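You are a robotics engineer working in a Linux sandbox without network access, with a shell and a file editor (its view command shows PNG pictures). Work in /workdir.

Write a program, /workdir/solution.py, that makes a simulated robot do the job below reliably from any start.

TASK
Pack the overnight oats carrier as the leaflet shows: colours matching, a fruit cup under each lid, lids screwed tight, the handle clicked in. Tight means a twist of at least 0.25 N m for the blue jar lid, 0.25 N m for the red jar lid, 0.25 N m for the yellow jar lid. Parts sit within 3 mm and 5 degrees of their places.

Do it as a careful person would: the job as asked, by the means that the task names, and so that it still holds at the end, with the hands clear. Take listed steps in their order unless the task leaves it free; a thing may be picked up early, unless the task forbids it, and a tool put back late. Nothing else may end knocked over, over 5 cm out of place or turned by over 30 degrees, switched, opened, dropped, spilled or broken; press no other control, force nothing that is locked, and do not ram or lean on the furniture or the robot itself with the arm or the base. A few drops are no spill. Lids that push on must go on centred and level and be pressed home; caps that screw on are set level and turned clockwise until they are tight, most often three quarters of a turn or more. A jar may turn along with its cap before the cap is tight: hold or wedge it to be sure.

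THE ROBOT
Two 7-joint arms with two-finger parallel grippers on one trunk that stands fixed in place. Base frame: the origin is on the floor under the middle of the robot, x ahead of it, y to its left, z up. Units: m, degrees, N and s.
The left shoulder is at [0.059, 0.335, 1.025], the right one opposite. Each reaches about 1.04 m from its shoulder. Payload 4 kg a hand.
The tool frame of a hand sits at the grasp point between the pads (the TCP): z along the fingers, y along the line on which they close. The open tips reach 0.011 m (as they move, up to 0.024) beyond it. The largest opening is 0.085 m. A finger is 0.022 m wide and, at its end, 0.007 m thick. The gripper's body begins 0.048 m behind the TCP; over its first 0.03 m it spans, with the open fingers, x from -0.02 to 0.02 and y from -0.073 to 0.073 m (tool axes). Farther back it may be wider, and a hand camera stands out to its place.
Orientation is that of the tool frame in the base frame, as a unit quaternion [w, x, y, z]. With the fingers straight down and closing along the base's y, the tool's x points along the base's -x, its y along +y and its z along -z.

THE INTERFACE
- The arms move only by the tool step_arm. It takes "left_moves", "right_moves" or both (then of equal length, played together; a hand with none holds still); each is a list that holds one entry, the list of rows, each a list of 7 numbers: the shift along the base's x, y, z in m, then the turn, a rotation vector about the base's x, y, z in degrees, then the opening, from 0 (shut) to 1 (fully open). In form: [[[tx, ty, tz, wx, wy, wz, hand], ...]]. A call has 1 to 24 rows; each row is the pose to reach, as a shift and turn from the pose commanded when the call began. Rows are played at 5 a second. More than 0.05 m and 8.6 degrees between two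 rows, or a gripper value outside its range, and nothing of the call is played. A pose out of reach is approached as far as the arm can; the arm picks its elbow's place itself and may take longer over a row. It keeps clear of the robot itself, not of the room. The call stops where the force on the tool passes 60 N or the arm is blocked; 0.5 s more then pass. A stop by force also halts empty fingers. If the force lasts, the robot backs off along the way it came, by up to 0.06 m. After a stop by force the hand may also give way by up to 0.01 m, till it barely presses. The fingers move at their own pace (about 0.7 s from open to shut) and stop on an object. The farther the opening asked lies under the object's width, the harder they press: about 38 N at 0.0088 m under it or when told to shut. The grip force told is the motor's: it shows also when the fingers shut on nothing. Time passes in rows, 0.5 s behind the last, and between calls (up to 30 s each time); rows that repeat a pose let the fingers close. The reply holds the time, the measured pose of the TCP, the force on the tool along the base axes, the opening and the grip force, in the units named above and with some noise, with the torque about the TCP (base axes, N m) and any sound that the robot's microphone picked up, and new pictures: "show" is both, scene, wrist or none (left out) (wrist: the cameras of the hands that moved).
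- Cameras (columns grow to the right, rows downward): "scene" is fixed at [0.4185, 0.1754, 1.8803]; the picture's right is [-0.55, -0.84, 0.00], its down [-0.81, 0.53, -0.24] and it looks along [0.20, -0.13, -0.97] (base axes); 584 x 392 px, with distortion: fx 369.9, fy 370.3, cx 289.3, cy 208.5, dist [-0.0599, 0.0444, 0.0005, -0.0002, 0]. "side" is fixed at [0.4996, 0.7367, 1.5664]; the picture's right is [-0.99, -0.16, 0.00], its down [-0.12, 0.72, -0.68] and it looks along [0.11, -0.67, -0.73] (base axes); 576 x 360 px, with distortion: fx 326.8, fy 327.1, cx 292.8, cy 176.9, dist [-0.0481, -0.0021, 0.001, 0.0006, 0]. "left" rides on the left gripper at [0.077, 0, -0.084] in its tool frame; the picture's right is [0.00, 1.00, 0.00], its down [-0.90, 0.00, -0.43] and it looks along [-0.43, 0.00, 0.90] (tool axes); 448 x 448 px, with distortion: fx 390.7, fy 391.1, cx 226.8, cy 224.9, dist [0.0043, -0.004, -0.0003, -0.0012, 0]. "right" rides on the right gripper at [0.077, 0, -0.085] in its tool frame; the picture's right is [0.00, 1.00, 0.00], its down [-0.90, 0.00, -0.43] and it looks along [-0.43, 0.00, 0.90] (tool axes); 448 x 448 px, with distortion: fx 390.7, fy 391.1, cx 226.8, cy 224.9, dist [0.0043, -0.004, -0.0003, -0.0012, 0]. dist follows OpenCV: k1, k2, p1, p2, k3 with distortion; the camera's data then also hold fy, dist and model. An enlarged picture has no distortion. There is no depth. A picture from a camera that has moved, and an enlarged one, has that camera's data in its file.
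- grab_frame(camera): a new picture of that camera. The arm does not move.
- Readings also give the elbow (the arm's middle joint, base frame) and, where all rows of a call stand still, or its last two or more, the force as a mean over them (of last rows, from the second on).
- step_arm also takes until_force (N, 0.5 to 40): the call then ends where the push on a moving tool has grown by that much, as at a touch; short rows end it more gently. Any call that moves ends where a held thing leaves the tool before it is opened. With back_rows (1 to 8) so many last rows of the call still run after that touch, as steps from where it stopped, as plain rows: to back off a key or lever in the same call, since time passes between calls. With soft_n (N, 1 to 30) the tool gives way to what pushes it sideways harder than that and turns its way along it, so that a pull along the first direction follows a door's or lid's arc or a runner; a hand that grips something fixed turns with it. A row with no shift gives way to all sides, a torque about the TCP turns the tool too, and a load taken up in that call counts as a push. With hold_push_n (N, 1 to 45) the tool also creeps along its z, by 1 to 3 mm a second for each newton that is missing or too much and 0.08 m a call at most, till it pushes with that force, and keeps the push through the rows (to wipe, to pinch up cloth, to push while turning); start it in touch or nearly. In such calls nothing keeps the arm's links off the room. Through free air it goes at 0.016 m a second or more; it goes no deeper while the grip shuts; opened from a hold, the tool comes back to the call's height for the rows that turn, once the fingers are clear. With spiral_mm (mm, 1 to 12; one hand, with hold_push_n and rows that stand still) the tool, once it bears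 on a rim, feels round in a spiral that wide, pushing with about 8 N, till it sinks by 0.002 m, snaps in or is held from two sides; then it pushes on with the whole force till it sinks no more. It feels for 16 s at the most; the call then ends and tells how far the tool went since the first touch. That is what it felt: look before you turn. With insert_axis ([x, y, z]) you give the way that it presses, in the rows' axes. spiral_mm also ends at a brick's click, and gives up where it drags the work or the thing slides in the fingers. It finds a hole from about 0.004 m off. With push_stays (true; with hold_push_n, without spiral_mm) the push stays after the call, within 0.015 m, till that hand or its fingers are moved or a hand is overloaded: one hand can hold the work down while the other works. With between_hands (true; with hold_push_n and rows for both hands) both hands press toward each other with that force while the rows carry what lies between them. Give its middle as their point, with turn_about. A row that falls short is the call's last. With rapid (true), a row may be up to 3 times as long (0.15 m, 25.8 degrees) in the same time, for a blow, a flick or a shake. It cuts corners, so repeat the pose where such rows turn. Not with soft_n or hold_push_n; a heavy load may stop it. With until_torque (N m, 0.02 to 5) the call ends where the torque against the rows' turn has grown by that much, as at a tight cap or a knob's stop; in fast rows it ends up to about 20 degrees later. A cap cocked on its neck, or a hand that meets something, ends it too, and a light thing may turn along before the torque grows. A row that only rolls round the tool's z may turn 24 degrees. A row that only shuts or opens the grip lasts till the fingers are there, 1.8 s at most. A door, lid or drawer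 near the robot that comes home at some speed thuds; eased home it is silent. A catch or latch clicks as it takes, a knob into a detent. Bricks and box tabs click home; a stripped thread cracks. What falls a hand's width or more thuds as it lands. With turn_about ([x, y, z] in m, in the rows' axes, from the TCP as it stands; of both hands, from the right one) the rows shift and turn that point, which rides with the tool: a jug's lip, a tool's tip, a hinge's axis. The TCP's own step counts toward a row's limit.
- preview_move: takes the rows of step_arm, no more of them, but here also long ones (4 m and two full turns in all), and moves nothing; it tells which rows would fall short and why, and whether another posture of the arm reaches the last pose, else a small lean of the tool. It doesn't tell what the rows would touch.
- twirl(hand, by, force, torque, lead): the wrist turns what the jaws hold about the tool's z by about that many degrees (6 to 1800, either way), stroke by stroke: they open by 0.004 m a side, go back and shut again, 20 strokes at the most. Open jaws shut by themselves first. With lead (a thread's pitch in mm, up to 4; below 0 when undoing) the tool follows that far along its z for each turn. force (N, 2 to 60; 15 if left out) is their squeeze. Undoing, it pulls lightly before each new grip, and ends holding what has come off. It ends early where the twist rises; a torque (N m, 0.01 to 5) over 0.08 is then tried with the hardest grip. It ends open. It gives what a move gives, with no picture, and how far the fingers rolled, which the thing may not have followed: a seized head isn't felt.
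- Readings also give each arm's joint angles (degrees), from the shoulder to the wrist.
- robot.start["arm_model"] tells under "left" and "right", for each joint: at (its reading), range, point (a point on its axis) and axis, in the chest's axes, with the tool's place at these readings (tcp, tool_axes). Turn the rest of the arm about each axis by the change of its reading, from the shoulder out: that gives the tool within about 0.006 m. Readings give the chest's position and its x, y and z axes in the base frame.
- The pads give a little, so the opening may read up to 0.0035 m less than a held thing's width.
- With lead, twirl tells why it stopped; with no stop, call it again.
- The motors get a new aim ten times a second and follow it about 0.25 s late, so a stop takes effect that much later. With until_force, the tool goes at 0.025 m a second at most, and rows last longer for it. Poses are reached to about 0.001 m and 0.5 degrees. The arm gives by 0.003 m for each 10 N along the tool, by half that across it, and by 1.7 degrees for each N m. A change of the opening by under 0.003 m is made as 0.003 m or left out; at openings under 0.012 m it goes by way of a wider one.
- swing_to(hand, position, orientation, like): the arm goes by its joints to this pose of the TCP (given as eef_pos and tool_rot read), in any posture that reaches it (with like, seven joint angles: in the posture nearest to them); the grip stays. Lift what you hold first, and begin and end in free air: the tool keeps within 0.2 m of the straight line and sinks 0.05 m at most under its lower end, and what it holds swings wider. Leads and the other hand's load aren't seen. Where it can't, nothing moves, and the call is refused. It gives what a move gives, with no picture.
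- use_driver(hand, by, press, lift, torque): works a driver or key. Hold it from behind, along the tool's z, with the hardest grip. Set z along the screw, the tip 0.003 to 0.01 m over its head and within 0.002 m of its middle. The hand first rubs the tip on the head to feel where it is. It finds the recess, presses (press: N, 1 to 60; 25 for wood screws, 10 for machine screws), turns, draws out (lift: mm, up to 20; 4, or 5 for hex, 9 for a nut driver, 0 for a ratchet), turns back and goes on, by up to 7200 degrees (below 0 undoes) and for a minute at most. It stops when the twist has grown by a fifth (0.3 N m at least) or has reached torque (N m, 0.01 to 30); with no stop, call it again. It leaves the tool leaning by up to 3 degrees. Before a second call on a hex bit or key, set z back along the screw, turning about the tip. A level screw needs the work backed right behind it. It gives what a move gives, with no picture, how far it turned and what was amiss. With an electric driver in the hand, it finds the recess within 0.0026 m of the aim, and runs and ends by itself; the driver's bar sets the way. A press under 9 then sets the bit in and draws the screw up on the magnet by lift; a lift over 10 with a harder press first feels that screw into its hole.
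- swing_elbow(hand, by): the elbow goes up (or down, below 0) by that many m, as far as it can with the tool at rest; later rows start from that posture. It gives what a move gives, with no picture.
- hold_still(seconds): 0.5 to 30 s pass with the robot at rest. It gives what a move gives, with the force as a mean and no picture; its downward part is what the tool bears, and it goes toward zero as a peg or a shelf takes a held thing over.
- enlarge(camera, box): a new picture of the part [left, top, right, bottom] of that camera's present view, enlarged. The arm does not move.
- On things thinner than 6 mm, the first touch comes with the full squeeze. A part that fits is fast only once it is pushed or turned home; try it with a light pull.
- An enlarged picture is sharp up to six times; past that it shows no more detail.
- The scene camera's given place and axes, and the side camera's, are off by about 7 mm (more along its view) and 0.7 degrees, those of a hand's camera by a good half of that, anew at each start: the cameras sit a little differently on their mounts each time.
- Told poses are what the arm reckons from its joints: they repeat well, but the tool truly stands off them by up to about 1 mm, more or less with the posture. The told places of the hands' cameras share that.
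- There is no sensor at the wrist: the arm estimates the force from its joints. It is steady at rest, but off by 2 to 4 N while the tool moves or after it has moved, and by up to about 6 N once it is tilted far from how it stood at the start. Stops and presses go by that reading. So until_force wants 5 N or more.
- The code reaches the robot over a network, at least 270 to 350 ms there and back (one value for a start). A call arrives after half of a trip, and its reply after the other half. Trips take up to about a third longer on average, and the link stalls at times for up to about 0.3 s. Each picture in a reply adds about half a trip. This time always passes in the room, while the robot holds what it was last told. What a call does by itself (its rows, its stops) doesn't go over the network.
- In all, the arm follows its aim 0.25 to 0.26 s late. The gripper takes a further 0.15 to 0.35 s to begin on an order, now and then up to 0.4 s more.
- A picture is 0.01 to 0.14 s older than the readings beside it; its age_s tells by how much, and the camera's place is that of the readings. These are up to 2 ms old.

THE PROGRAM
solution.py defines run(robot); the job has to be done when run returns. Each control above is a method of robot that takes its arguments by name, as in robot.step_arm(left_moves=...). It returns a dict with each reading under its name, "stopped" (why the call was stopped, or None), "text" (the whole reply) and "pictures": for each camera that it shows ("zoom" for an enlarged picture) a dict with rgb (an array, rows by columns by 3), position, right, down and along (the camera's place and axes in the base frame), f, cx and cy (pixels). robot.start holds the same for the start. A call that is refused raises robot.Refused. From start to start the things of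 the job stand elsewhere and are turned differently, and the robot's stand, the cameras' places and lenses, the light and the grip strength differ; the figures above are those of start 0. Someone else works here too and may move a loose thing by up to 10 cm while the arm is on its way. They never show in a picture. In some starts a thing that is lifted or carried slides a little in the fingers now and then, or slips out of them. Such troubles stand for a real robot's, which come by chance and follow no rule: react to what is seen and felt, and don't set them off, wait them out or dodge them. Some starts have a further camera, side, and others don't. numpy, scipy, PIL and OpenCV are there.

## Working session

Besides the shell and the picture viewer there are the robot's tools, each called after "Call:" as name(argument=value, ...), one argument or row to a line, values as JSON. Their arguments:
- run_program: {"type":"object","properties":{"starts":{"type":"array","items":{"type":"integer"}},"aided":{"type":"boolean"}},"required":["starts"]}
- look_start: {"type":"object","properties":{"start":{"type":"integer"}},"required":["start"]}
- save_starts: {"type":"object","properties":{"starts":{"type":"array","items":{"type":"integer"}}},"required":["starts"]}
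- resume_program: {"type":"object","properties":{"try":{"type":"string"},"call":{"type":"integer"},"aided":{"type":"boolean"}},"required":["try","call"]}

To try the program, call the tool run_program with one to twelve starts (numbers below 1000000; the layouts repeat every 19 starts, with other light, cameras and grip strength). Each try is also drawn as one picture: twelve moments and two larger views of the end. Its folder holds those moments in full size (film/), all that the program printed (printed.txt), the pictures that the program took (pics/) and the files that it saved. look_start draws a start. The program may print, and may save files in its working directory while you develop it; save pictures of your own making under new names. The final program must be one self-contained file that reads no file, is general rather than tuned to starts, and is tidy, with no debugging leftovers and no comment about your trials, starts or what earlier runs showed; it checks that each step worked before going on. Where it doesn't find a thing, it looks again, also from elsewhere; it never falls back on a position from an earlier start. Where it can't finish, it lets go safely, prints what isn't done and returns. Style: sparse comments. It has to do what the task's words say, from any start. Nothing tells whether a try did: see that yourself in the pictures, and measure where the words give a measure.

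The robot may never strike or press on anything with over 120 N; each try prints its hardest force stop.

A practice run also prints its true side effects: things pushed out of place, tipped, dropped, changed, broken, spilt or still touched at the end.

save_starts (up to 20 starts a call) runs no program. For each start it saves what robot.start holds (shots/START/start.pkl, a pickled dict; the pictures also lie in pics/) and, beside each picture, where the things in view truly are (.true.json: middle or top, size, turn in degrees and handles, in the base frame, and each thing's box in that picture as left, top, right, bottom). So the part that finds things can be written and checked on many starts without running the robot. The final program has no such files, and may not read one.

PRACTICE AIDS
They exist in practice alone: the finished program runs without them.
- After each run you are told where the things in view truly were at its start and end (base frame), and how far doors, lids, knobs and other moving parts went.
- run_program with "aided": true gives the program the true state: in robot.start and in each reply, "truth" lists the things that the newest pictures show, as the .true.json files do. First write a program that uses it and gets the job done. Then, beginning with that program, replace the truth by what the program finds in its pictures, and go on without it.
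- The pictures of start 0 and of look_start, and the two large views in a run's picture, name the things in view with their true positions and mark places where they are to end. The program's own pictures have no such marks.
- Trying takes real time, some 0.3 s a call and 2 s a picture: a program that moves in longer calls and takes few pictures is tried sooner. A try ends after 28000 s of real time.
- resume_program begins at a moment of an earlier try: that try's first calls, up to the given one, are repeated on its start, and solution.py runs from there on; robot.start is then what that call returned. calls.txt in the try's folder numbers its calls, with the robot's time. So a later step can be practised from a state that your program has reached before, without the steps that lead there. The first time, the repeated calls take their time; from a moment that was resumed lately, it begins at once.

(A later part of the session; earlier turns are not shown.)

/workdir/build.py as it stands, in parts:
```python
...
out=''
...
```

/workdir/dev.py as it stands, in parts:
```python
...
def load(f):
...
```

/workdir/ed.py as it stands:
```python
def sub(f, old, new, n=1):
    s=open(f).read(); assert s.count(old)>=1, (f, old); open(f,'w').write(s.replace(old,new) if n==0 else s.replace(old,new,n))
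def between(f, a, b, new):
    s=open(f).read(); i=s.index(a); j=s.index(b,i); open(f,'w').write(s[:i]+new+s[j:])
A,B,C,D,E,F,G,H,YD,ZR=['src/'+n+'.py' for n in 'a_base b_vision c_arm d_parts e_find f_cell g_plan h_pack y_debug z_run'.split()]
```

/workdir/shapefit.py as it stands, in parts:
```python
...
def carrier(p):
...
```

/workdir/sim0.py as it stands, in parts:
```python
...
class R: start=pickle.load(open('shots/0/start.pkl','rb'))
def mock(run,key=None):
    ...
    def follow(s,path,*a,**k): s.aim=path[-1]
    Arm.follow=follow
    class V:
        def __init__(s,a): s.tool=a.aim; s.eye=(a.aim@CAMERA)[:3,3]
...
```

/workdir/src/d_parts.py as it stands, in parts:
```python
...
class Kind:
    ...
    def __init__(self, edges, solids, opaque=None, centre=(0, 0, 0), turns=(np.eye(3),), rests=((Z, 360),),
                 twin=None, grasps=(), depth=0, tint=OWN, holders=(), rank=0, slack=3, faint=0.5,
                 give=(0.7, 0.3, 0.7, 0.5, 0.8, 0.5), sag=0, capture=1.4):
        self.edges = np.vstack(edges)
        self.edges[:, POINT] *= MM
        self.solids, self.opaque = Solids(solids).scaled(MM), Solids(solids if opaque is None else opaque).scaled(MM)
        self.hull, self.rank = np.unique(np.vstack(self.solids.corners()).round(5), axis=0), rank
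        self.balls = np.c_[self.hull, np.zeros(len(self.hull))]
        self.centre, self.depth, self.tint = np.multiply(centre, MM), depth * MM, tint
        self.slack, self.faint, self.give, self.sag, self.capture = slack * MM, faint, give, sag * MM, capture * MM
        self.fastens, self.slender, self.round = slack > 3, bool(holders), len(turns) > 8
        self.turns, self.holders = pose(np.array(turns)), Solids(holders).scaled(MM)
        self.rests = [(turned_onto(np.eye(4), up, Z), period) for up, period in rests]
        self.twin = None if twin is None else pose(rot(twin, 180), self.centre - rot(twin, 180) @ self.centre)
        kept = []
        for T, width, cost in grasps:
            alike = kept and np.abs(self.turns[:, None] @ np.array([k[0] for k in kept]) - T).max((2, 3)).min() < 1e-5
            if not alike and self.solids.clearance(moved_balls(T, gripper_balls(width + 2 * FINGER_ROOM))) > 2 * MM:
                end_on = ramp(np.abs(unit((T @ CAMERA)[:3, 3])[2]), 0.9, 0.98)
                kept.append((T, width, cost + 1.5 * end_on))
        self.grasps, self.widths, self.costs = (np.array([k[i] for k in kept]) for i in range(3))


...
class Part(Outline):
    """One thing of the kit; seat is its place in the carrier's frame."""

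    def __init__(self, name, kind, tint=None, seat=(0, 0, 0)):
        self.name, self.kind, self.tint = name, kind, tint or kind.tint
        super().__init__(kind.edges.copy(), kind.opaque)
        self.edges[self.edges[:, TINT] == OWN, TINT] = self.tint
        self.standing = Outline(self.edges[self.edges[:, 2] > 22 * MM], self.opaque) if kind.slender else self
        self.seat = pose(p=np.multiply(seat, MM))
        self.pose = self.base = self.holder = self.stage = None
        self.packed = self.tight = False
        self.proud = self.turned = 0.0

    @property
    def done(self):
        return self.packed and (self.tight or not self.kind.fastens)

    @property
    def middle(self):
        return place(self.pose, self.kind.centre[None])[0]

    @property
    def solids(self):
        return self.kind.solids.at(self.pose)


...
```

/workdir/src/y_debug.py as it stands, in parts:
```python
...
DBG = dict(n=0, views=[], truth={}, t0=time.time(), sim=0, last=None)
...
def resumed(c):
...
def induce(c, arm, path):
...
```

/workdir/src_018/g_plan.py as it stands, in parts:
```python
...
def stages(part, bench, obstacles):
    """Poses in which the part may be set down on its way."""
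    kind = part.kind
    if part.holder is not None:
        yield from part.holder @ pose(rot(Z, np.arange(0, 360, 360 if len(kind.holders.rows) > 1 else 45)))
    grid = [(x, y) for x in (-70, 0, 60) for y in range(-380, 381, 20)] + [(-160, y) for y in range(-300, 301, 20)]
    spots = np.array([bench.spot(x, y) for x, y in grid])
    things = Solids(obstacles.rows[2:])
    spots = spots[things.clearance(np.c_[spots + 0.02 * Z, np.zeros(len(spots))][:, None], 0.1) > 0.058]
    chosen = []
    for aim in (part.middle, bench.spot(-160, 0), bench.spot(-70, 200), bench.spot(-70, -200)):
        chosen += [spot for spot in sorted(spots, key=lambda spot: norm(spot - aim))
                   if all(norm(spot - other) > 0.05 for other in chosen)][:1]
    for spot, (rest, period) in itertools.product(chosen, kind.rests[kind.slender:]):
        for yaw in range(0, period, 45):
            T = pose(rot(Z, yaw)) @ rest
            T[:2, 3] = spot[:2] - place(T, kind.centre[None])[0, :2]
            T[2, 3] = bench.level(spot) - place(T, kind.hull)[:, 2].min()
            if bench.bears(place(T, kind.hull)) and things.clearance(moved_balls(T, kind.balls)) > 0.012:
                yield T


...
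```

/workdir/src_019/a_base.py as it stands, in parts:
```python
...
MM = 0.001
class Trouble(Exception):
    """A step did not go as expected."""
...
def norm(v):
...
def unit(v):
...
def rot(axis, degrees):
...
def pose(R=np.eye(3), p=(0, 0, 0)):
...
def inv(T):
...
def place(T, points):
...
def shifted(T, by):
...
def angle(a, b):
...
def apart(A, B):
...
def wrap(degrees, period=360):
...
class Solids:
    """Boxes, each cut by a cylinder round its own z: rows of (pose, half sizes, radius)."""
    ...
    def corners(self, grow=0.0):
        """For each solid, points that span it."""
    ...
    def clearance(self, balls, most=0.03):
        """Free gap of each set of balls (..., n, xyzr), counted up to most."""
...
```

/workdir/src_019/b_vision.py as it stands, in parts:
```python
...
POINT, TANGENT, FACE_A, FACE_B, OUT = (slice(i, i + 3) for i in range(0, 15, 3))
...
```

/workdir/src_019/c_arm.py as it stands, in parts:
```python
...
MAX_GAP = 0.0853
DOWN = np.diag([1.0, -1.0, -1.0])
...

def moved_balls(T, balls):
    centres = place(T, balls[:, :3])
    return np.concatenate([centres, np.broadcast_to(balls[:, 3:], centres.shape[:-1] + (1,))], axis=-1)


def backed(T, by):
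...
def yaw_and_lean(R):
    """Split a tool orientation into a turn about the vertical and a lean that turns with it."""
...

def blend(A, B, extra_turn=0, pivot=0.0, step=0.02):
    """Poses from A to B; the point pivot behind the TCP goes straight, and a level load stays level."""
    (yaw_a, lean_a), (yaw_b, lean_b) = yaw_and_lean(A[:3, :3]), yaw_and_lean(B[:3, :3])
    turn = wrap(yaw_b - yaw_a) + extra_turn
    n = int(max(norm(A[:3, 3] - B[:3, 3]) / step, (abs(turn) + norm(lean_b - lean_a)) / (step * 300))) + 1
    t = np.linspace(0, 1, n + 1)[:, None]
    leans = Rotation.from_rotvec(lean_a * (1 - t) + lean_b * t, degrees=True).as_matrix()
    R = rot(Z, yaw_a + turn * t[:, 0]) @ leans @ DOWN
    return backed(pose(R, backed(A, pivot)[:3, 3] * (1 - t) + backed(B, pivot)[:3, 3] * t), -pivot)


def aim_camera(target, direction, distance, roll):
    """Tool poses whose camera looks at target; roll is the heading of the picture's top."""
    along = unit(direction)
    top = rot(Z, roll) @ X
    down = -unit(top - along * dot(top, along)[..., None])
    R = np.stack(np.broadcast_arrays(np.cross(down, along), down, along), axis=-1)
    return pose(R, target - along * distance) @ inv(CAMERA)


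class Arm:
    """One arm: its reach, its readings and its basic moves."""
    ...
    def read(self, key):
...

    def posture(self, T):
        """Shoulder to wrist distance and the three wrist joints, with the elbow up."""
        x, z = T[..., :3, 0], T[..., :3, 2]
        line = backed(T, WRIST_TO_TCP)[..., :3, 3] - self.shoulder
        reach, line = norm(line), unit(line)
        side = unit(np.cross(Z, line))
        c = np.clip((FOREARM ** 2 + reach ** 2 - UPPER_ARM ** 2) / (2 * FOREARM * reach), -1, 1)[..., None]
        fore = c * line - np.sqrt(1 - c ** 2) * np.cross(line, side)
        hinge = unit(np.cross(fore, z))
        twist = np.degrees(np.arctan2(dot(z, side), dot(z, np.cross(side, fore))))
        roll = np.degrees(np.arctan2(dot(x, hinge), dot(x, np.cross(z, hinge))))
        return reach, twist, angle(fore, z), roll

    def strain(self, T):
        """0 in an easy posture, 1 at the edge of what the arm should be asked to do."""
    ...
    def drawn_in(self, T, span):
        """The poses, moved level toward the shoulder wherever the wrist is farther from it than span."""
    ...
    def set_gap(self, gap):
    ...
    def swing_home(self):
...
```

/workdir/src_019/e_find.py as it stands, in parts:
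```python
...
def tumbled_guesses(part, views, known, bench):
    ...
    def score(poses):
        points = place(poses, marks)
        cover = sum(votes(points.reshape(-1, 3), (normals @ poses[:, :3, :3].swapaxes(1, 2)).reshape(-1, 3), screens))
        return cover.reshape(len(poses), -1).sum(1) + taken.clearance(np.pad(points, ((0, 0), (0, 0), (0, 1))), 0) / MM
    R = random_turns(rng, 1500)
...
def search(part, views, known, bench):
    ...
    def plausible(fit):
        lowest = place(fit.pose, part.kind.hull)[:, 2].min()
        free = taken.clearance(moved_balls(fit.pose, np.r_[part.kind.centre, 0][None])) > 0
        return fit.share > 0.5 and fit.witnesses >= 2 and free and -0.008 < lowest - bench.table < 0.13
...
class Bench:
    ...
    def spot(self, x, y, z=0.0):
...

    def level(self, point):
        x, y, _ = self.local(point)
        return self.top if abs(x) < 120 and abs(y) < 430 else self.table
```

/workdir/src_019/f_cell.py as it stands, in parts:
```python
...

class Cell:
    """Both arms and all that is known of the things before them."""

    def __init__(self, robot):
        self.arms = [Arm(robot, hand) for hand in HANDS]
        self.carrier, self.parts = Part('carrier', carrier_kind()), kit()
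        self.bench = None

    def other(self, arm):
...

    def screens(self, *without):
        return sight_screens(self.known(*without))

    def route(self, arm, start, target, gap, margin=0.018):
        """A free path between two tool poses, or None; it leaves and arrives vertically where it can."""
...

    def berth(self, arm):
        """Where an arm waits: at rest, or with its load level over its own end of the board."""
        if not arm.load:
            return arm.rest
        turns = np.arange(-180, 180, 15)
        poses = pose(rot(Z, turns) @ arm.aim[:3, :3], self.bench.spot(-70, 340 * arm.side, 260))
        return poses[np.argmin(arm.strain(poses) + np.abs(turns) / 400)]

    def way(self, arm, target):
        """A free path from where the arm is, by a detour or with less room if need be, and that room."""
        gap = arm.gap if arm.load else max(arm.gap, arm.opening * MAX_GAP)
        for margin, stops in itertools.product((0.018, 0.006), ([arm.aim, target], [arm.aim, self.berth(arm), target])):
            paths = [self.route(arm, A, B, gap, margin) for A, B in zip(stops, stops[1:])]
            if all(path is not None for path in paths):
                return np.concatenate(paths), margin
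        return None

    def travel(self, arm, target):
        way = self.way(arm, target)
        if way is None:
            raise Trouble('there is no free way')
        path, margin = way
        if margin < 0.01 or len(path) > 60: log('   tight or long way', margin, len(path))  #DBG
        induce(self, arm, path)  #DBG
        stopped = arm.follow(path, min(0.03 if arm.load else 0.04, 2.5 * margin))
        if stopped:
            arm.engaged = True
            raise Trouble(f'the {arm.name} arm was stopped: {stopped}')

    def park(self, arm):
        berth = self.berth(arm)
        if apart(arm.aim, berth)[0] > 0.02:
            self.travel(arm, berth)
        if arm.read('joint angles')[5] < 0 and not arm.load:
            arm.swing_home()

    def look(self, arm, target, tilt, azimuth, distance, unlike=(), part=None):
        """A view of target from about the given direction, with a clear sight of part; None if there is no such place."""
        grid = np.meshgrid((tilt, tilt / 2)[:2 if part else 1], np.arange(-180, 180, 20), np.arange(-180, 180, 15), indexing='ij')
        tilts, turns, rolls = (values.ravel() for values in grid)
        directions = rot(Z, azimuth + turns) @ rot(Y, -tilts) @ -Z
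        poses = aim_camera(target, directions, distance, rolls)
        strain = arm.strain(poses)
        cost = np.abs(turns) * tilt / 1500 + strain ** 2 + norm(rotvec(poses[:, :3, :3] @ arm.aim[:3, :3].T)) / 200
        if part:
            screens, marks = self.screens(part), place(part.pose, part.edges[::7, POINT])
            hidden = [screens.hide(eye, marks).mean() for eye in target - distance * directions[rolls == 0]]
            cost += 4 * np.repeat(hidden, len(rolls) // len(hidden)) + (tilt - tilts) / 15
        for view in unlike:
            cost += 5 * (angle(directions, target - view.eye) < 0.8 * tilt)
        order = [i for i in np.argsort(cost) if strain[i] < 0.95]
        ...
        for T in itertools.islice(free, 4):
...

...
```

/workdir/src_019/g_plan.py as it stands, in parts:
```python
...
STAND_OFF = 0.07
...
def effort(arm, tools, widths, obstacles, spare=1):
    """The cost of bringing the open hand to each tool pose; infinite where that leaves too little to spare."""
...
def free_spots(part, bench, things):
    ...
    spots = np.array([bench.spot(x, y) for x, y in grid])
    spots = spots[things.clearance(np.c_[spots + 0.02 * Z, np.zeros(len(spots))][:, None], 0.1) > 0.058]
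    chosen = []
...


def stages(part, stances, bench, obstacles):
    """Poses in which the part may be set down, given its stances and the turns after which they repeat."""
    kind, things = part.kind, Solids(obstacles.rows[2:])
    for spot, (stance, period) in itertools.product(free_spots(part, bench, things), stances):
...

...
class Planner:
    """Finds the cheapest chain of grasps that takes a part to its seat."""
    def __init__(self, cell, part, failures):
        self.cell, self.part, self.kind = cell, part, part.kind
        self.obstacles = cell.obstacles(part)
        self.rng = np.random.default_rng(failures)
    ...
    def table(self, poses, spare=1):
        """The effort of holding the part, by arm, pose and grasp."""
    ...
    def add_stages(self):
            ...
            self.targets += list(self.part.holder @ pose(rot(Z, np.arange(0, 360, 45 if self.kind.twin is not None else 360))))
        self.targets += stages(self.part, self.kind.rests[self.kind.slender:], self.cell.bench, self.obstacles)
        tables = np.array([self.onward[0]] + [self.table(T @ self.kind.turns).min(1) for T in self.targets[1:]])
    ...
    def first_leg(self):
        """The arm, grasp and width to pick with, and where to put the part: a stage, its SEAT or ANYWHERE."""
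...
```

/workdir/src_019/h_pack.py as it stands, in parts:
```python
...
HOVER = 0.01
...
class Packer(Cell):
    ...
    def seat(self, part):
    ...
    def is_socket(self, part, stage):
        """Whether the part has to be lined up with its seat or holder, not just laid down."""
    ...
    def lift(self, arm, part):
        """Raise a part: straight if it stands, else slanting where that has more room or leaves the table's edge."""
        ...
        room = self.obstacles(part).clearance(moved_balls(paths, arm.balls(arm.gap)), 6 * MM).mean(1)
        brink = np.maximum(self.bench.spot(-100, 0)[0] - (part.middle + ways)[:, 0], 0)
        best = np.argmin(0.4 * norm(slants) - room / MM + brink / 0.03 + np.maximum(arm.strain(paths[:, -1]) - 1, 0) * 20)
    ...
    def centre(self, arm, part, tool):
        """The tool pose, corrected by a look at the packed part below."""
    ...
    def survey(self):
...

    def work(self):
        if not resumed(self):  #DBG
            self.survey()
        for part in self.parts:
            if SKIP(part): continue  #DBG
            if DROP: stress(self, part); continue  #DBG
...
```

```bash
cd /workdir && python3 - <<'E'
from ed import *
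sub(D,"""        self.balls = np.c_[self.hull, np.zeros(len(self.hull))]
""","""        sparse = np.unique((self.edges[:, POINT] / 0.015).round(), axis=0, return_index=True)[1]
        self.balls = np.pad(np.vstack([self.hull, self.edges[sparse, POINT]]), ((0, 0), (0, 1)))
""")
sub(F,'''    def screens(self, *without):''','''    def clutter(self, *without):
        """All obstacles but the board and the table."""
        return Solids(self.obstacles(*without).rows[2:])

    def screens(self, *without):''')
sub(F,'''    def berth(self, arm):''','''    def low_route(self, arm, target, margin=0.012):
        """A free path that keeps the load low, and over the bare board where it can; or None."""
        balls, obstacles = arm.balls(arm.gap), self.obstacles(arm.load) + self.other(arm).solids
        ends, kind = np.array([arm.aim, target]), arm.load.kind
        room, limit = obstacles.clearance(moved_balls(ends, balls)), max(1.0, arm.strain(ends).max() + 0.02)
        aside = unit(np.cross(Z, (target - arm.aim)[:3, 3]))
        shapes = np.vstack([np.zeros(3), np.random.default_rng(0).normal(size=(40, 3)) * (0.05, 0.03, 0.015)])
        for turn in (0, 360, -360):
            line = blend(arm.aim, target, turn, step=0.012)
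            steps = np.arange(len(line))
            line = shifted(line, np.outer(self.bench.top + 0.015 - place(line @ arm.hold, kind.hull)[..., 2].min(1), Z))
            paths = shifted(line, (shapes @ np.sin(np.outer((1, 2, 3), steps * np.pi / steps[-1])))[..., None] * aside)
            lifts = np.full(paths.shape[:2], 0.16)
            for less in (0.08, 0.04, 0.02, 0.01, 0.005):
                lower = moved_balls(shifted(paths, (lifts - less)[..., None] * Z), balls)
                lifts -= less * (obstacles.clearance(lower, margin) >= margin)
            lifts[:, [0, -1]] = np.maximum(lifts[:, [0, -1]], (ends - line[[0, -1]])[:, 2, 3])
            lifts = (lifts[:, None] - 0.015 * np.maximum(np.abs(steps - steps[:, None]) - 1, 0)).max(-1)
            paths = shifted(paths, lifts[..., None] * Z)
            below = place(paths @ arm.hold, kind.centre[None]) * [1, 1, 0] + (self.bench.top + 5 * MM) * Z
            crowded = 1 - self.clutter(arm.load).clearance(np.pad(below, ((0, 0),) * 3 + ((0, 1),)), 0.04) / 0.04
            risks = 1 + lifts / 0.02 + 3 * crowded + self.bench.brink(below[..., 0, :]) / 0.015
            costs = (norm(np.diff(paths[..., :3, 3], axis=1)) * risks[:, 1:]).sum(1)
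            for path in (paths[i] for i in np.argsort(costs) if arm.strain(paths[i]).max() < limit):
                legs = blend(arm.aim, path[0], step=0.01), path, blend(path[-1], target, step=0.01)
                gaps = [obstacles.clearance(moved_balls(leg, balls)).min() for leg in legs]
                if np.all(gaps > np.minimum((room[0], margin, room[1]), margin) - 2 * MM):
                    return np.concatenate(legs)
        return None

    def berth(self, arm):''')
between(F,'    def way(self','    def look(self','''    def way(self, arm, target):
        """A free path from where the arm is, by a detour or with less room if need be, and the speed for it."""
        path = self.low_route(arm, target) if arm.load and norm((target - arm.aim)[:2, 3]) > 0.03 else None
        if path is not None:
            return path, 0.015
        gap = arm.gap if arm.load else max(arm.gap, arm.opening * MAX_GAP)
        for margin, stops in itertools.product((0.018, 0.006), ([arm.aim, target], [arm.aim, self.berth(arm), target])):
            paths = [self.route(arm, A, B, gap, margin) for A, B in zip(stops, stops[1:])]
            if all(path is not None for path in paths):
                return np.concatenate(paths), min(0.03 if arm.load else 0.04, 2.5 * margin)
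        return None

    def unwind(self, arm):
        """The arm's own choice of elbow winds up its shoulder in time; a swing from above undoes that."""
        if arm.wound and not arm.load:
            log('   unwind', arm.name, arm.read('joint angles'))  #DBG
            way = self.way(arm, arm.rest)
            if way:
                arm.follow(*way)
            if arm.aim[2, 3] > arm.rest[2, 3] - 0.18:
                arm.swing_home()

    def travel(self, arm, target):
        self.unwind(arm)
        way = self.way(arm, target)
        if way is None:
            raise Trouble('there is no free way')
        if way[1] < 0.02 or len(way[0]) > 60: log('   tight or long way', way[1], len(way[0]))  #DBG
        induce(self, arm, way[0])  #DBG
        stopped = arm.follow(*way)
        if stopped:
            arm.engaged = True
            raise Trouble(f'the {arm.name} arm was stopped: {stopped}')

    def park(self, arm):
        berth = self.berth(arm)
        if apart(arm.aim, berth)[0] > 0.02:
            self.travel(arm, berth)

''')
sub(C,'''    def posture(self, T):''','''    @property
    def wound(self):
        joints = self.read('joint angles')
        return abs(joints[0]) > 115 or abs(joints[2]) > 100 or abs(joints[4]) > 140 or joints[5] < 0

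    def posture(self, T):''')
sub(E,'''    def level(self, point):''','''    def brink(self, points):
        """How far points lie toward the table's front edge or the leaflet."""
        return np.maximum(np.abs((points - self.pose[:3, 3]) @ self.pose[:3, 0]) - 0.09, 0)

    def level(self, point):''')
sub(G,"def stages(part, stances, bench, obstacles):","def stages(part, stances, bench, things):")
sub(G,"kind, things = part.kind, Solids(obstacles.rows[2:])","kind = part.kind")
sub(G,"self.cell.bench, self.obstacles)","self.cell.bench, self.clutter)",0)
sub(G,"self.obstacles = cell.obstacles(part)","self.obstacles, self.clutter = cell.obstacles(part), cell.clutter(part)")
sub(H,"brink = np.maximum(self.bench.spot(-100, 0)[0] - (part.middle + ways)[:, 0], 0)","brink = self.bench.brink(part.middle + ways)")
sub('sim0.py',"    class V:","    Arm.wound=False\n    class V:")
E
python3 build.py; cat > t26.py <<'E'
"draw the carries (offline)"
exec(open('sim0.py').read())
import time
log=lambda *a:None
ims=[]
for run in sys.argv[1:]:
    c=mock(run); t=time.time(); im=np.full((380,1100,3),255,np.uint8); out=[]
    px=lambda p:np.stack([550-(p[...,1]-c.bench.pose[1,3])*1000,180-(p[...,0]-.7)*1000],-1).astype(np.int32)
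    for cs in c.obstacles().corners()[:1]+c.clutter().corners()[2:]: cv2.polylines(im,[cv2.convexHull(px(cs))],True,(170,170,170))
    for p in c.parts:
        try:
            for k in range(4):
                arm,G,wd,st=Planner(c,p,0).first_leg()
                arm.width=wd; c.park(c.other(arm)); arm.aim=p.pose@G
                arm.load,arm.hold=p,inv(G); arm.set_gap(arm.width); c.lift(arm,p)
                tools=(c.seat(p) if st is None else st)@p.kind.turns@inv(arm.hold)
                costs=effort(arm,tools,arm.width,c.obstacles(p),0); h=HOVER+(p.kind.depth+p.kind.sag)*c.is_socket(p,st)
                shift,turn=np.array([apart(shifted(tool,h*Z),arm.aim) for tool in tools]).T
                tool=tools[np.argmin(costs+np.minimum(turn/4+shift*100,3))]
                path,speed=c.way(arm,shifted(tool,(h+.012)*Z))
                low=place(path@arm.hold,p.kind.hull)[...,2].min(1)-c.bench.top; q=px(place(path@arm.hold,p.kind.centre[None])[:,0])
                for a,b,l in zip(q,q[1:],low): cv2.line(im,tuple(a),tuple(b),cv2.applyColorMap(np.uint8([[min(l/.13,1)*255]]),cv2.COLORMAP_JET)[0,0].tolist(),2)
                out.append(f"{p.name.replace(' ','')[:1]+p.name.split()[-1]}{'' if speed==.015 else '*'}:{low.mean()/MM:.0f}/{low.max()/MM:.0f}")
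                p.pose=tool@arm.hold; arm.load=None; arm.aim=backed(tool,STAND_OFF)
                if st is None: break
        except Trouble as e: out.append((p.name,str(e)))
        p.pose=c.seat(p); p.packed=True
    print(run,round(time.time()-t),*out); ims.append(im)
cv2.imwrite('v/a.png',np.vstack(ims))
E
python3 t26.py 018_start39 018_start40 018_start45
```

```text
1957 lines
018_start39 25 bjar:31/48 rjar:22/30 rjar:25/48 yjar:22/30 yjar:75/90 bcup:56/98 rcup:44/98 ycup:39/98 blid:73/112 rlid:77/112 ylid:61/112 lpack:29/48 rpack:44/55 bspoon:59/80 rspoon:49/80 yspoon:45/76 hhandle:37/60
018_start40 27 bjar:26/48 rjar:64/90 yjar:75/90 bcup:50/98 rcup:47/98 ycup:61/105 blid:69/112 rlid:62/112 ylid:63/112 lpack:22/30 lpack:31/48 rpack:84/120 rpack:40/48 bspoon:59/80 rspoon:49/80 yspoon:45/76 hhandle:38/60
018_start45 16 bjar:55/85 rjar:63/90 yjar:77/90 bcup:46/98 rcup:47/98 ycup:43/98 blid:74/112 rlid:84/112 ylid:63/112 lpack:27/48 rpack:34/50 bspoon:59/80 rspoon:49/80 yspoon:45/76 hhandle:38/60
```

View /workdir/v/a.png

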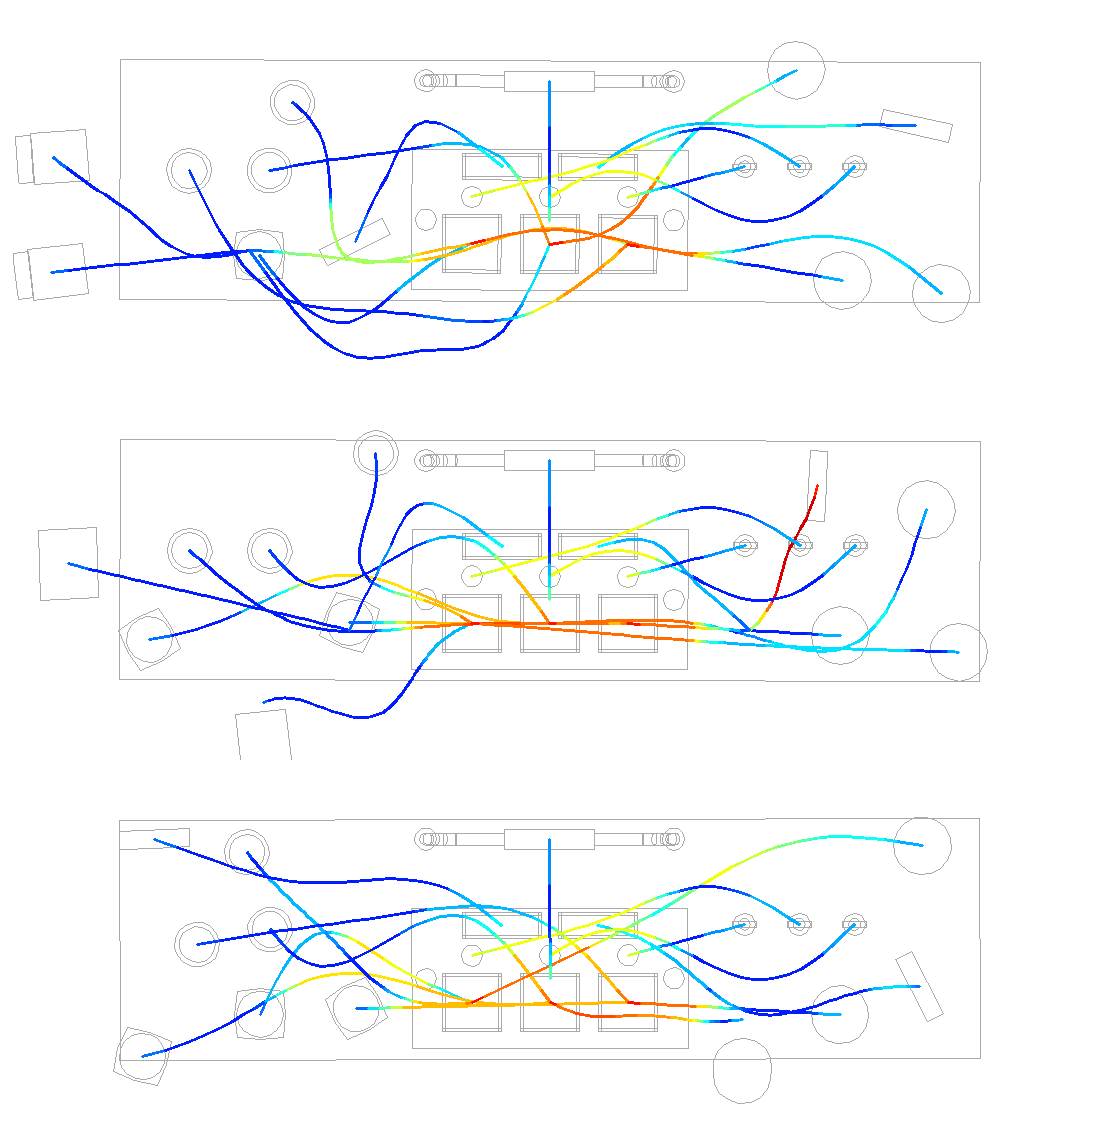

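```bash
cd /workdir && python3 - <<'E'
from ed import *
sub(F,"self.bench.brink(below[..., 0, :]) / 0.015","(self.bench.brink(below[..., 0, :]) / 0.012) ** 2")
sub(H,'''    def work(self):
        if not resumed(self):  #DBG
            self.survey()
        for part in self.parts:
''','''    def agenda(self):
        """The leaflet's steps in order; within a step the far seats come first, so that less is carried over."""
        for _, step in itertools.groupby(self.parts, key=lambda part: part.kind):
            step = list(step)
            source = np.mean([part.middle for part in step if part.pose is not None] or [self.carrier.middle], axis=0)
            yield from sorted(step, key=lambda part: -norm(self.seat(part)[:3, 3] - source))

    def work(self):
        if not resumed(self):  #DBG
            self.survey()
        for part in self.agenda():
''')
sub('t26.py',"for p in c.parts:","for p in c.agenda():")
sub('t21.py',"for p in c.parts:","for p in c.agenda():")
E
python3 build.py; (python3 t26.py 018_start39 018_start40 018_start47 > /tmp/a.txt 2>&1 & python3 t21.py 018_start41 018_start43 018_start46 018_start49 018_start50 018_start53 018_start55 018_start56 017_start0 017_start29 017_start35 > /tmp/b.txt 2>&1; wait); cat /tmp/a.txt; sed "s/([^()]*'put', 0.015, [0-9.]*), //g" /tmp/b.txt
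```

```text
1964 lines
018_start39 29 yjar:24/30 yjar:41/75 rjar:23/30 rjar:42/60 bjar:51/70 ycup:69/98 rcup:44/98 bcup:56/98 blid:73/112 rlid:77/112 ylid:61/112 lpack:29/48 rpack:44/55 bspoon:59/80 rspoon:49/80 yspoon:45/76 hhandle:37/60
018_start40 33 yjar:38/48 rjar:31/48 bjar:26/48 ycup:56/98 rcup:59/98 bcup:50/98 blid:69/112 rlid:62/112 ylid:63/112 rpack:84/120 rpack:40/48 lpack:22/30 lpack:31/48 bspoon:59/80 rspoon:49/80 yspoon:45/76 hhandle:38/60
018_start47 34 yjar:38/48 rjar:29/48 bjar:22/30 bjar:26/48 ycup:49/98 rcup:56/98 bcup:31/98 blid:72/112 rlid:69/112 ylid:85/120 lpack:31/48 rpack:30/50 bspoon:59/80 rspoon:49/80 yspoon:45/76 hhandle:37/60
018_start41 33 [('left ice pack', 'put', 0.03, np.float64(2.9)), ('left ice pack', 'stage'), ('right ice pack', 'stage')]
018_start43 22 [('right ice pack', 'put', 0.015, np.float64(2.3)), ('right ice pack', 'stage')]
018_start46 32 [('yellow lid', 'put', 0.015, np.float64(2.2)), ('right ice pack', 'put', 0.03, np.float64(2.1)), ('left ice pack', 'stage')]
018_start49 33 [('left ice pack', 'put', 0.03, np.float64(2.7)), ('left ice pack', 'stage')]
018_start50 17 []
018_start53 39 [('blue cup', 'put', 0.03, np.float64(3.0)), ('blue lid', 'put', 0.03, np.float64(2.5))]
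018_start55 32 [('blue jar', 'stage')]
018_start56 25 []
017_start0 28 [('red jar', 'stage')]
017_start29 26 [('yellow jar', 'stage'), ('blue jar', 'stage')]
017_start35 21 []
```

```bash
cd /workdir && python3 - <<'E'
from ed import *
sub(F,'''            lifts = np.full(paths.shape[:2], 0.16)
''','''            paths = arm.drawn_in(paths, span)
            lifts = np.full(paths.shape[:2], 0.16)
''')
sub(F,'''        aside = unit(np.cross(Z, (target''','''        span = max(0.724, arm.posture(ends)[0].max())
        aside = unit(np.cross(Z, (target''')
E
python3 build.py; (python3 t26.py 018_start41 018_start53 018_start49 > /tmp/a.txt 2>&1 & python3 t21.py 018_start46 018_start43  > /tmp/b.txt 2>&1; wait); cat /tmp/a.txt; sed "s/([^()]*'put', 0.015, [0-9.]*), //g" /tmp/b.txt
```

```text
1966 lines
018_start41 34 yjar:39/48 rjar:40/50 bjar:31/48 ycup:57/98 rcup:59/98 bcup:36/98 blid:72/112 rlid:81/112 ylid:67/112 lpack:21/30 lpack:33/48 rpack*:143/230 rpack:87/105 bspoon:59/80 rspoon:48/80 yspoon:46/76 hhandle:37/60
018_start53 43 yjar:39/48 rjar*:140/180 bjar:31/48 ycup:54/98 rcup:59/98 bcup*:87/113 blid*:129/138 rlid:68/112 ylid:63/112 lpack:27/48 rpack:36/55 bspoon:58/80 rspoon:48/80 yspoon:45/76 hhandle:36/60
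018_start49 33 yjar:39/48 rjar:46/75 bjar:32/48 ycup:55/98 rcup:57/98 bcup:39/98 blid:74/112 rlid:66/112 ylid:54/112 rpack:35/48 lpack*:50/52 lpack:29/48 bspoon:59/80 rspoon:49/80 yspoon:45/76 hhandle:37/60
018_start46 30 [('yellow lid', 'put', 0.015, np.float64(2.2)), ('right ice pack', 'put', 0.03, np.float64(2.1)), ('left ice pack', 'stage')]
018_start43 23 [('right ice pack', 'put', 0.015, np.float64(2.3)), ('right ice pack', 'stage')]
```

View /workdir/v/a.png

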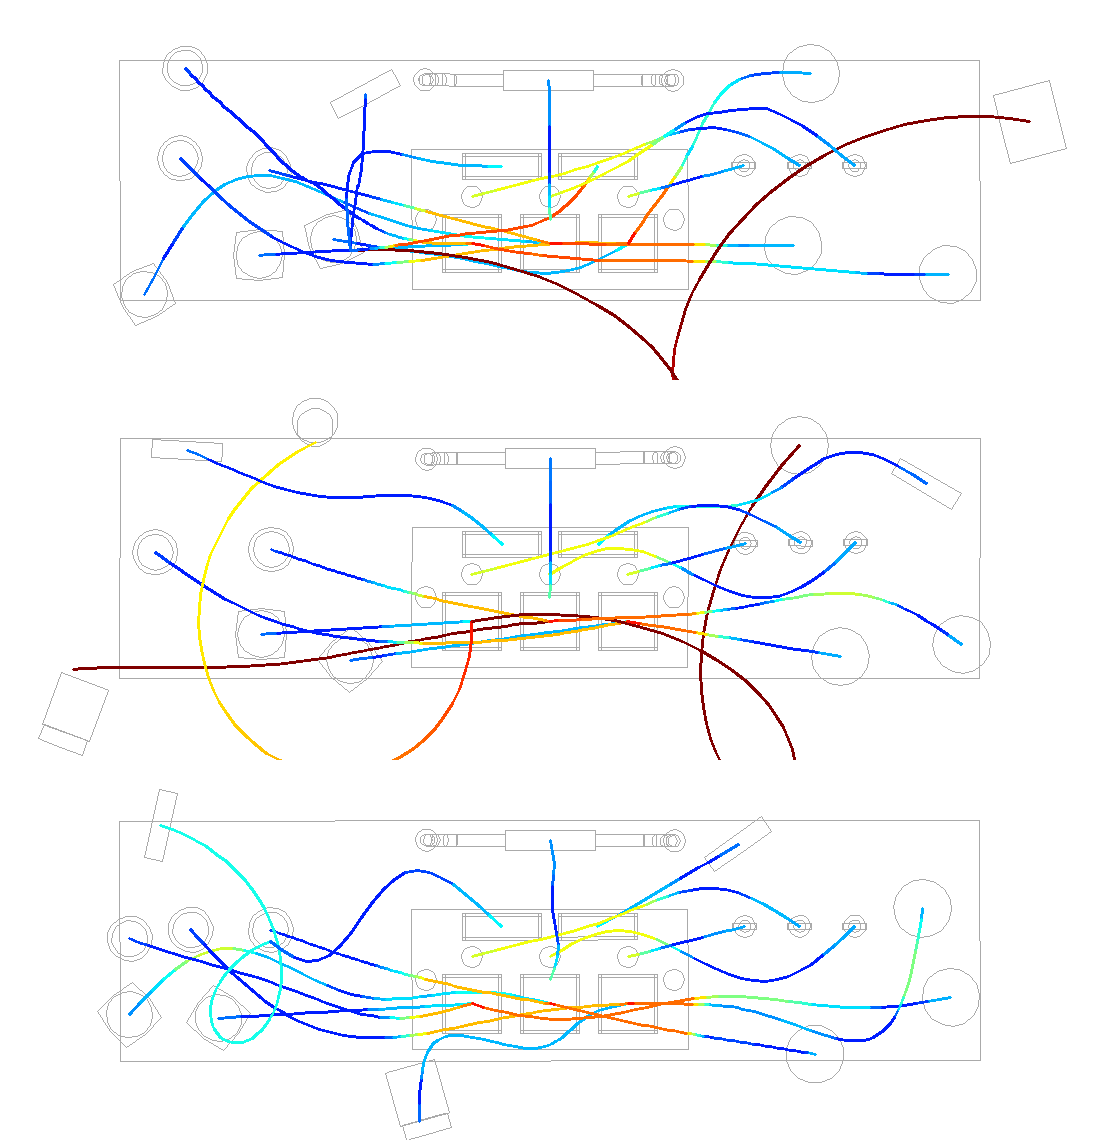

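```bash
cd /workdir && python3 - <<'E'
from ed import *
between(C,'def blend(','def aim_camera','''def blend(A, B, extra_turn=0, pivot=0.0, step=0.02, level=True):
    """Poses from A to B; the point pivot behind the TCP goes straight, and a level load may stay level."""
    (yaw_a, lean_a), (yaw_b, lean_b) = yaw_and_lean(A[:3, :3]), yaw_and_lean(B[:3, :3])
    turn = wrap(yaw_b - yaw_a) + extra_turn
    n = int(max(norm(A[:3, 3] - B[:3, 3]) / step, (abs(turn) + norm(lean_b - lean_a)) / (step * 300))) + 1
    t = np.linspace(0, 1, n + 1)[:, None]
    if not level:
        lean_a, lean_b = rot(Z, -turn * t[:, 0]) @ lean_a, rot(Z, turn * (1 - t[:, 0])) @ lean_b
    leans = Rotation.from_rotvec(lean_a * (1 - t) + lean_b * t, degrees=True).as_matrix()
    R = rot(Z, yaw_a + turn * t[:, 0]) @ leans @ DOWN
    return backed(pose(R, backed(A, pivot)[:3, 3] * (1 - t) + backed(B, pivot)[:3, 3] * t), -pivot)


''')
between(F,'    def low_route(','    def berth','''    def low_paths(self, arm, line, obstacles, span):
        """Bent variants of a line of tool poses, each as low as the obstacles allow, and what a fall on each risks."""
        kind, balls, steps = arm.load.kind, arm.balls(arm.gap), np.arange(len(line))
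        shapes = np.vstack([np.zeros(3), np.random.default_rng(0).normal(size=(40, 3)) * (0.05, 0.03, 0.015)])
        bends = shapes @ np.sin(np.outer((1, 2, 3), steps * np.pi / steps[-1]))
        heights = place(line @ arm.hold, kind.hull)[..., 2].min(1) - self.bench.top - 0.015
        aside = unit(np.cross(Z, (line[-1] - line[0])[:3, 3]))
        paths = arm.drawn_in(shifted(line, bends[..., None] * aside - np.outer(heights, Z)), span)
        lifts = np.full(bends.shape, 0.16)
        for less in (0.08, 0.04, 0.02, 0.01, 0.005):
            lower = moved_balls(shifted(paths, (lifts - less)[..., None] * Z), balls)
            lifts -= less * (obstacles.clearance(lower, CARRY_ROOM) >= CARRY_ROOM)
        lifts[:, [0, -1]] = np.maximum(lifts[:, [0, -1]], heights[[0, -1]])
        lifts = (lifts[:, None] - 0.015 * np.maximum(np.abs(steps - steps[:, None]) - 1, 0)).max(-1)
        paths = shifted(paths, lifts[..., None] * Z)
        below = place(paths @ arm.hold, kind.centre[None]) * [1, 1, 0] + (self.bench.top + 5 * MM) * Z
        crowding = 1 - self.clutter(arm.load).clearance(as_balls(below), 0.04) / 0.04
        risks = 1 + lifts / 0.02 + 3 * crowding + (self.bench.brink(below[..., 0, :]) / 0.012) ** 2
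        return paths, ((norm(np.diff(paths[..., :3, 3], axis=1)) + 4 * MM) * risks[:, 1:]).sum(1)

    def low_route(self, arm, target):
        """A free path that keeps the load low, and over the bare board where it can; or None."""
        balls, obstacles = arm.balls(arm.gap), self.obstacles(arm.load) + self.other(arm).solids
        ends, options = np.array([arm.aim, target]), []
        room = np.insert(obstacles.clearance(moved_balls(ends, balls), CARRY_ROOM), 1, CARRY_ROOM)
        limit, span = max(1.0, arm.strain(ends).max() + 0.02), max(0.724, arm.posture(ends)[0].max())
        leaning = angle(ends[:, :3, 2], -Z).max() > 10
        for turn, level in itertools.product((0, 360, -360), (True, False)[:1 + leaning]):
            line = blend(arm.aim, target, turn, step=0.012, level=level)
            if arm.strain(arm.drawn_in(line, span)).max() < limit + 0.3:
                paths, risks = self.low_paths(arm, line, obstacles, span)
                options += zip(risks * (1 if level else 1.4), paths)
        for _, path in sorted(options, key=lambda option: option[0]):
            legs = blend(arm.aim, path[0], step=0.01), path, blend(path[-1], target, step=0.01)
            if arm.strain(path).max() < limit and all(
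                    obstacles.clearance(moved_balls(leg, balls)).min() > least - 2 * MM for leg, least in zip(legs, room)):
                return np.concatenate(legs)
        return None

''')
sub(F,'class Cell:','CARRY_ROOM = 0.012\n\n\nclass Cell:')
sub(C,'def moved_balls(','''def as_balls(points):
    return np.concatenate([points, np.zeros_like(points[..., :1])], axis=-1)


def moved_balls(''')
sub(D,"np.pad(np.vstack([self.hull, self.edges[sparse, POINT]]), ((0, 0), (0, 1)))","as_balls(np.vstack([self.hull, self.edges[sparse, POINT]]))")
sub(E,"np.pad(points, ((0, 0), (0, 0), (0, 1)))","as_balls(points)")
sub(E,"moved_balls(fit.pose, np.r_[part.kind.centre, 0][None])","as_balls(place(fit.pose, part.kind.centre[None]))")
sub(G,"np.c_[spots + 0.02 * Z, np.zeros(len(spots))][:, None]","as_balls(spots[:, None] + 0.02 * Z)")
E
python3 build.py; (python3 t26.py 018_start41 018_start53 018_start49 > /tmp/a.txt 2>&1 & python3 t21.py 018_start46 018_start43  > /tmp/b.txt 2>&1; wait); cat /tmp/a.txt; sed "s/([^()]*'put', 0.015, [0-9.]*), //g" /tmp/b.txt
```

```text
1982 lines
018_start41 31 yjar:39/48 rjar:40/50 bjar:31/48 ycup:57/98 rcup:46/98 bcup:35/98 blid:72/112 rlid:81/112 ylid:67/112 lpack:21/30 lpack:33/48 rpack:60/105 rpack:51/80 bspoon:59/80 rspoon:48/80 yspoon:46/76 hhandle:37/60
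018_start53 28 yjar:39/48 rjar:43/70 bjar:31/48 ycup:54/98 rcup:55/98 bcup:31/98 blid:77/112 rlid:68/112 ylid:63/112 lpack:27/48 rpack:36/55 bspoon:58/80 rspoon:48/80 yspoon:45/76 hhandle:36/60
018_start49 28 yjar:39/48 rjar:46/75 bjar:32/48 ycup:55/98 rcup:55/98 bcup:39/98 blid:74/112 rlid:66/112 ylid:54/112 rpack:35/48 lpack:21/30 lpack:29/48 bspoon:59/80 rspoon:49/80 yspoon:45/76 hhandle:37/60
018_start46 28 [('yellow lid', 'put', 0.015, np.float64(2.2)), ('left ice pack', 'stage')]
018_start43 29 [('right ice pack', 'put', 0.015, np.float64(2.3)), ('right ice pack', 'stage')]
```

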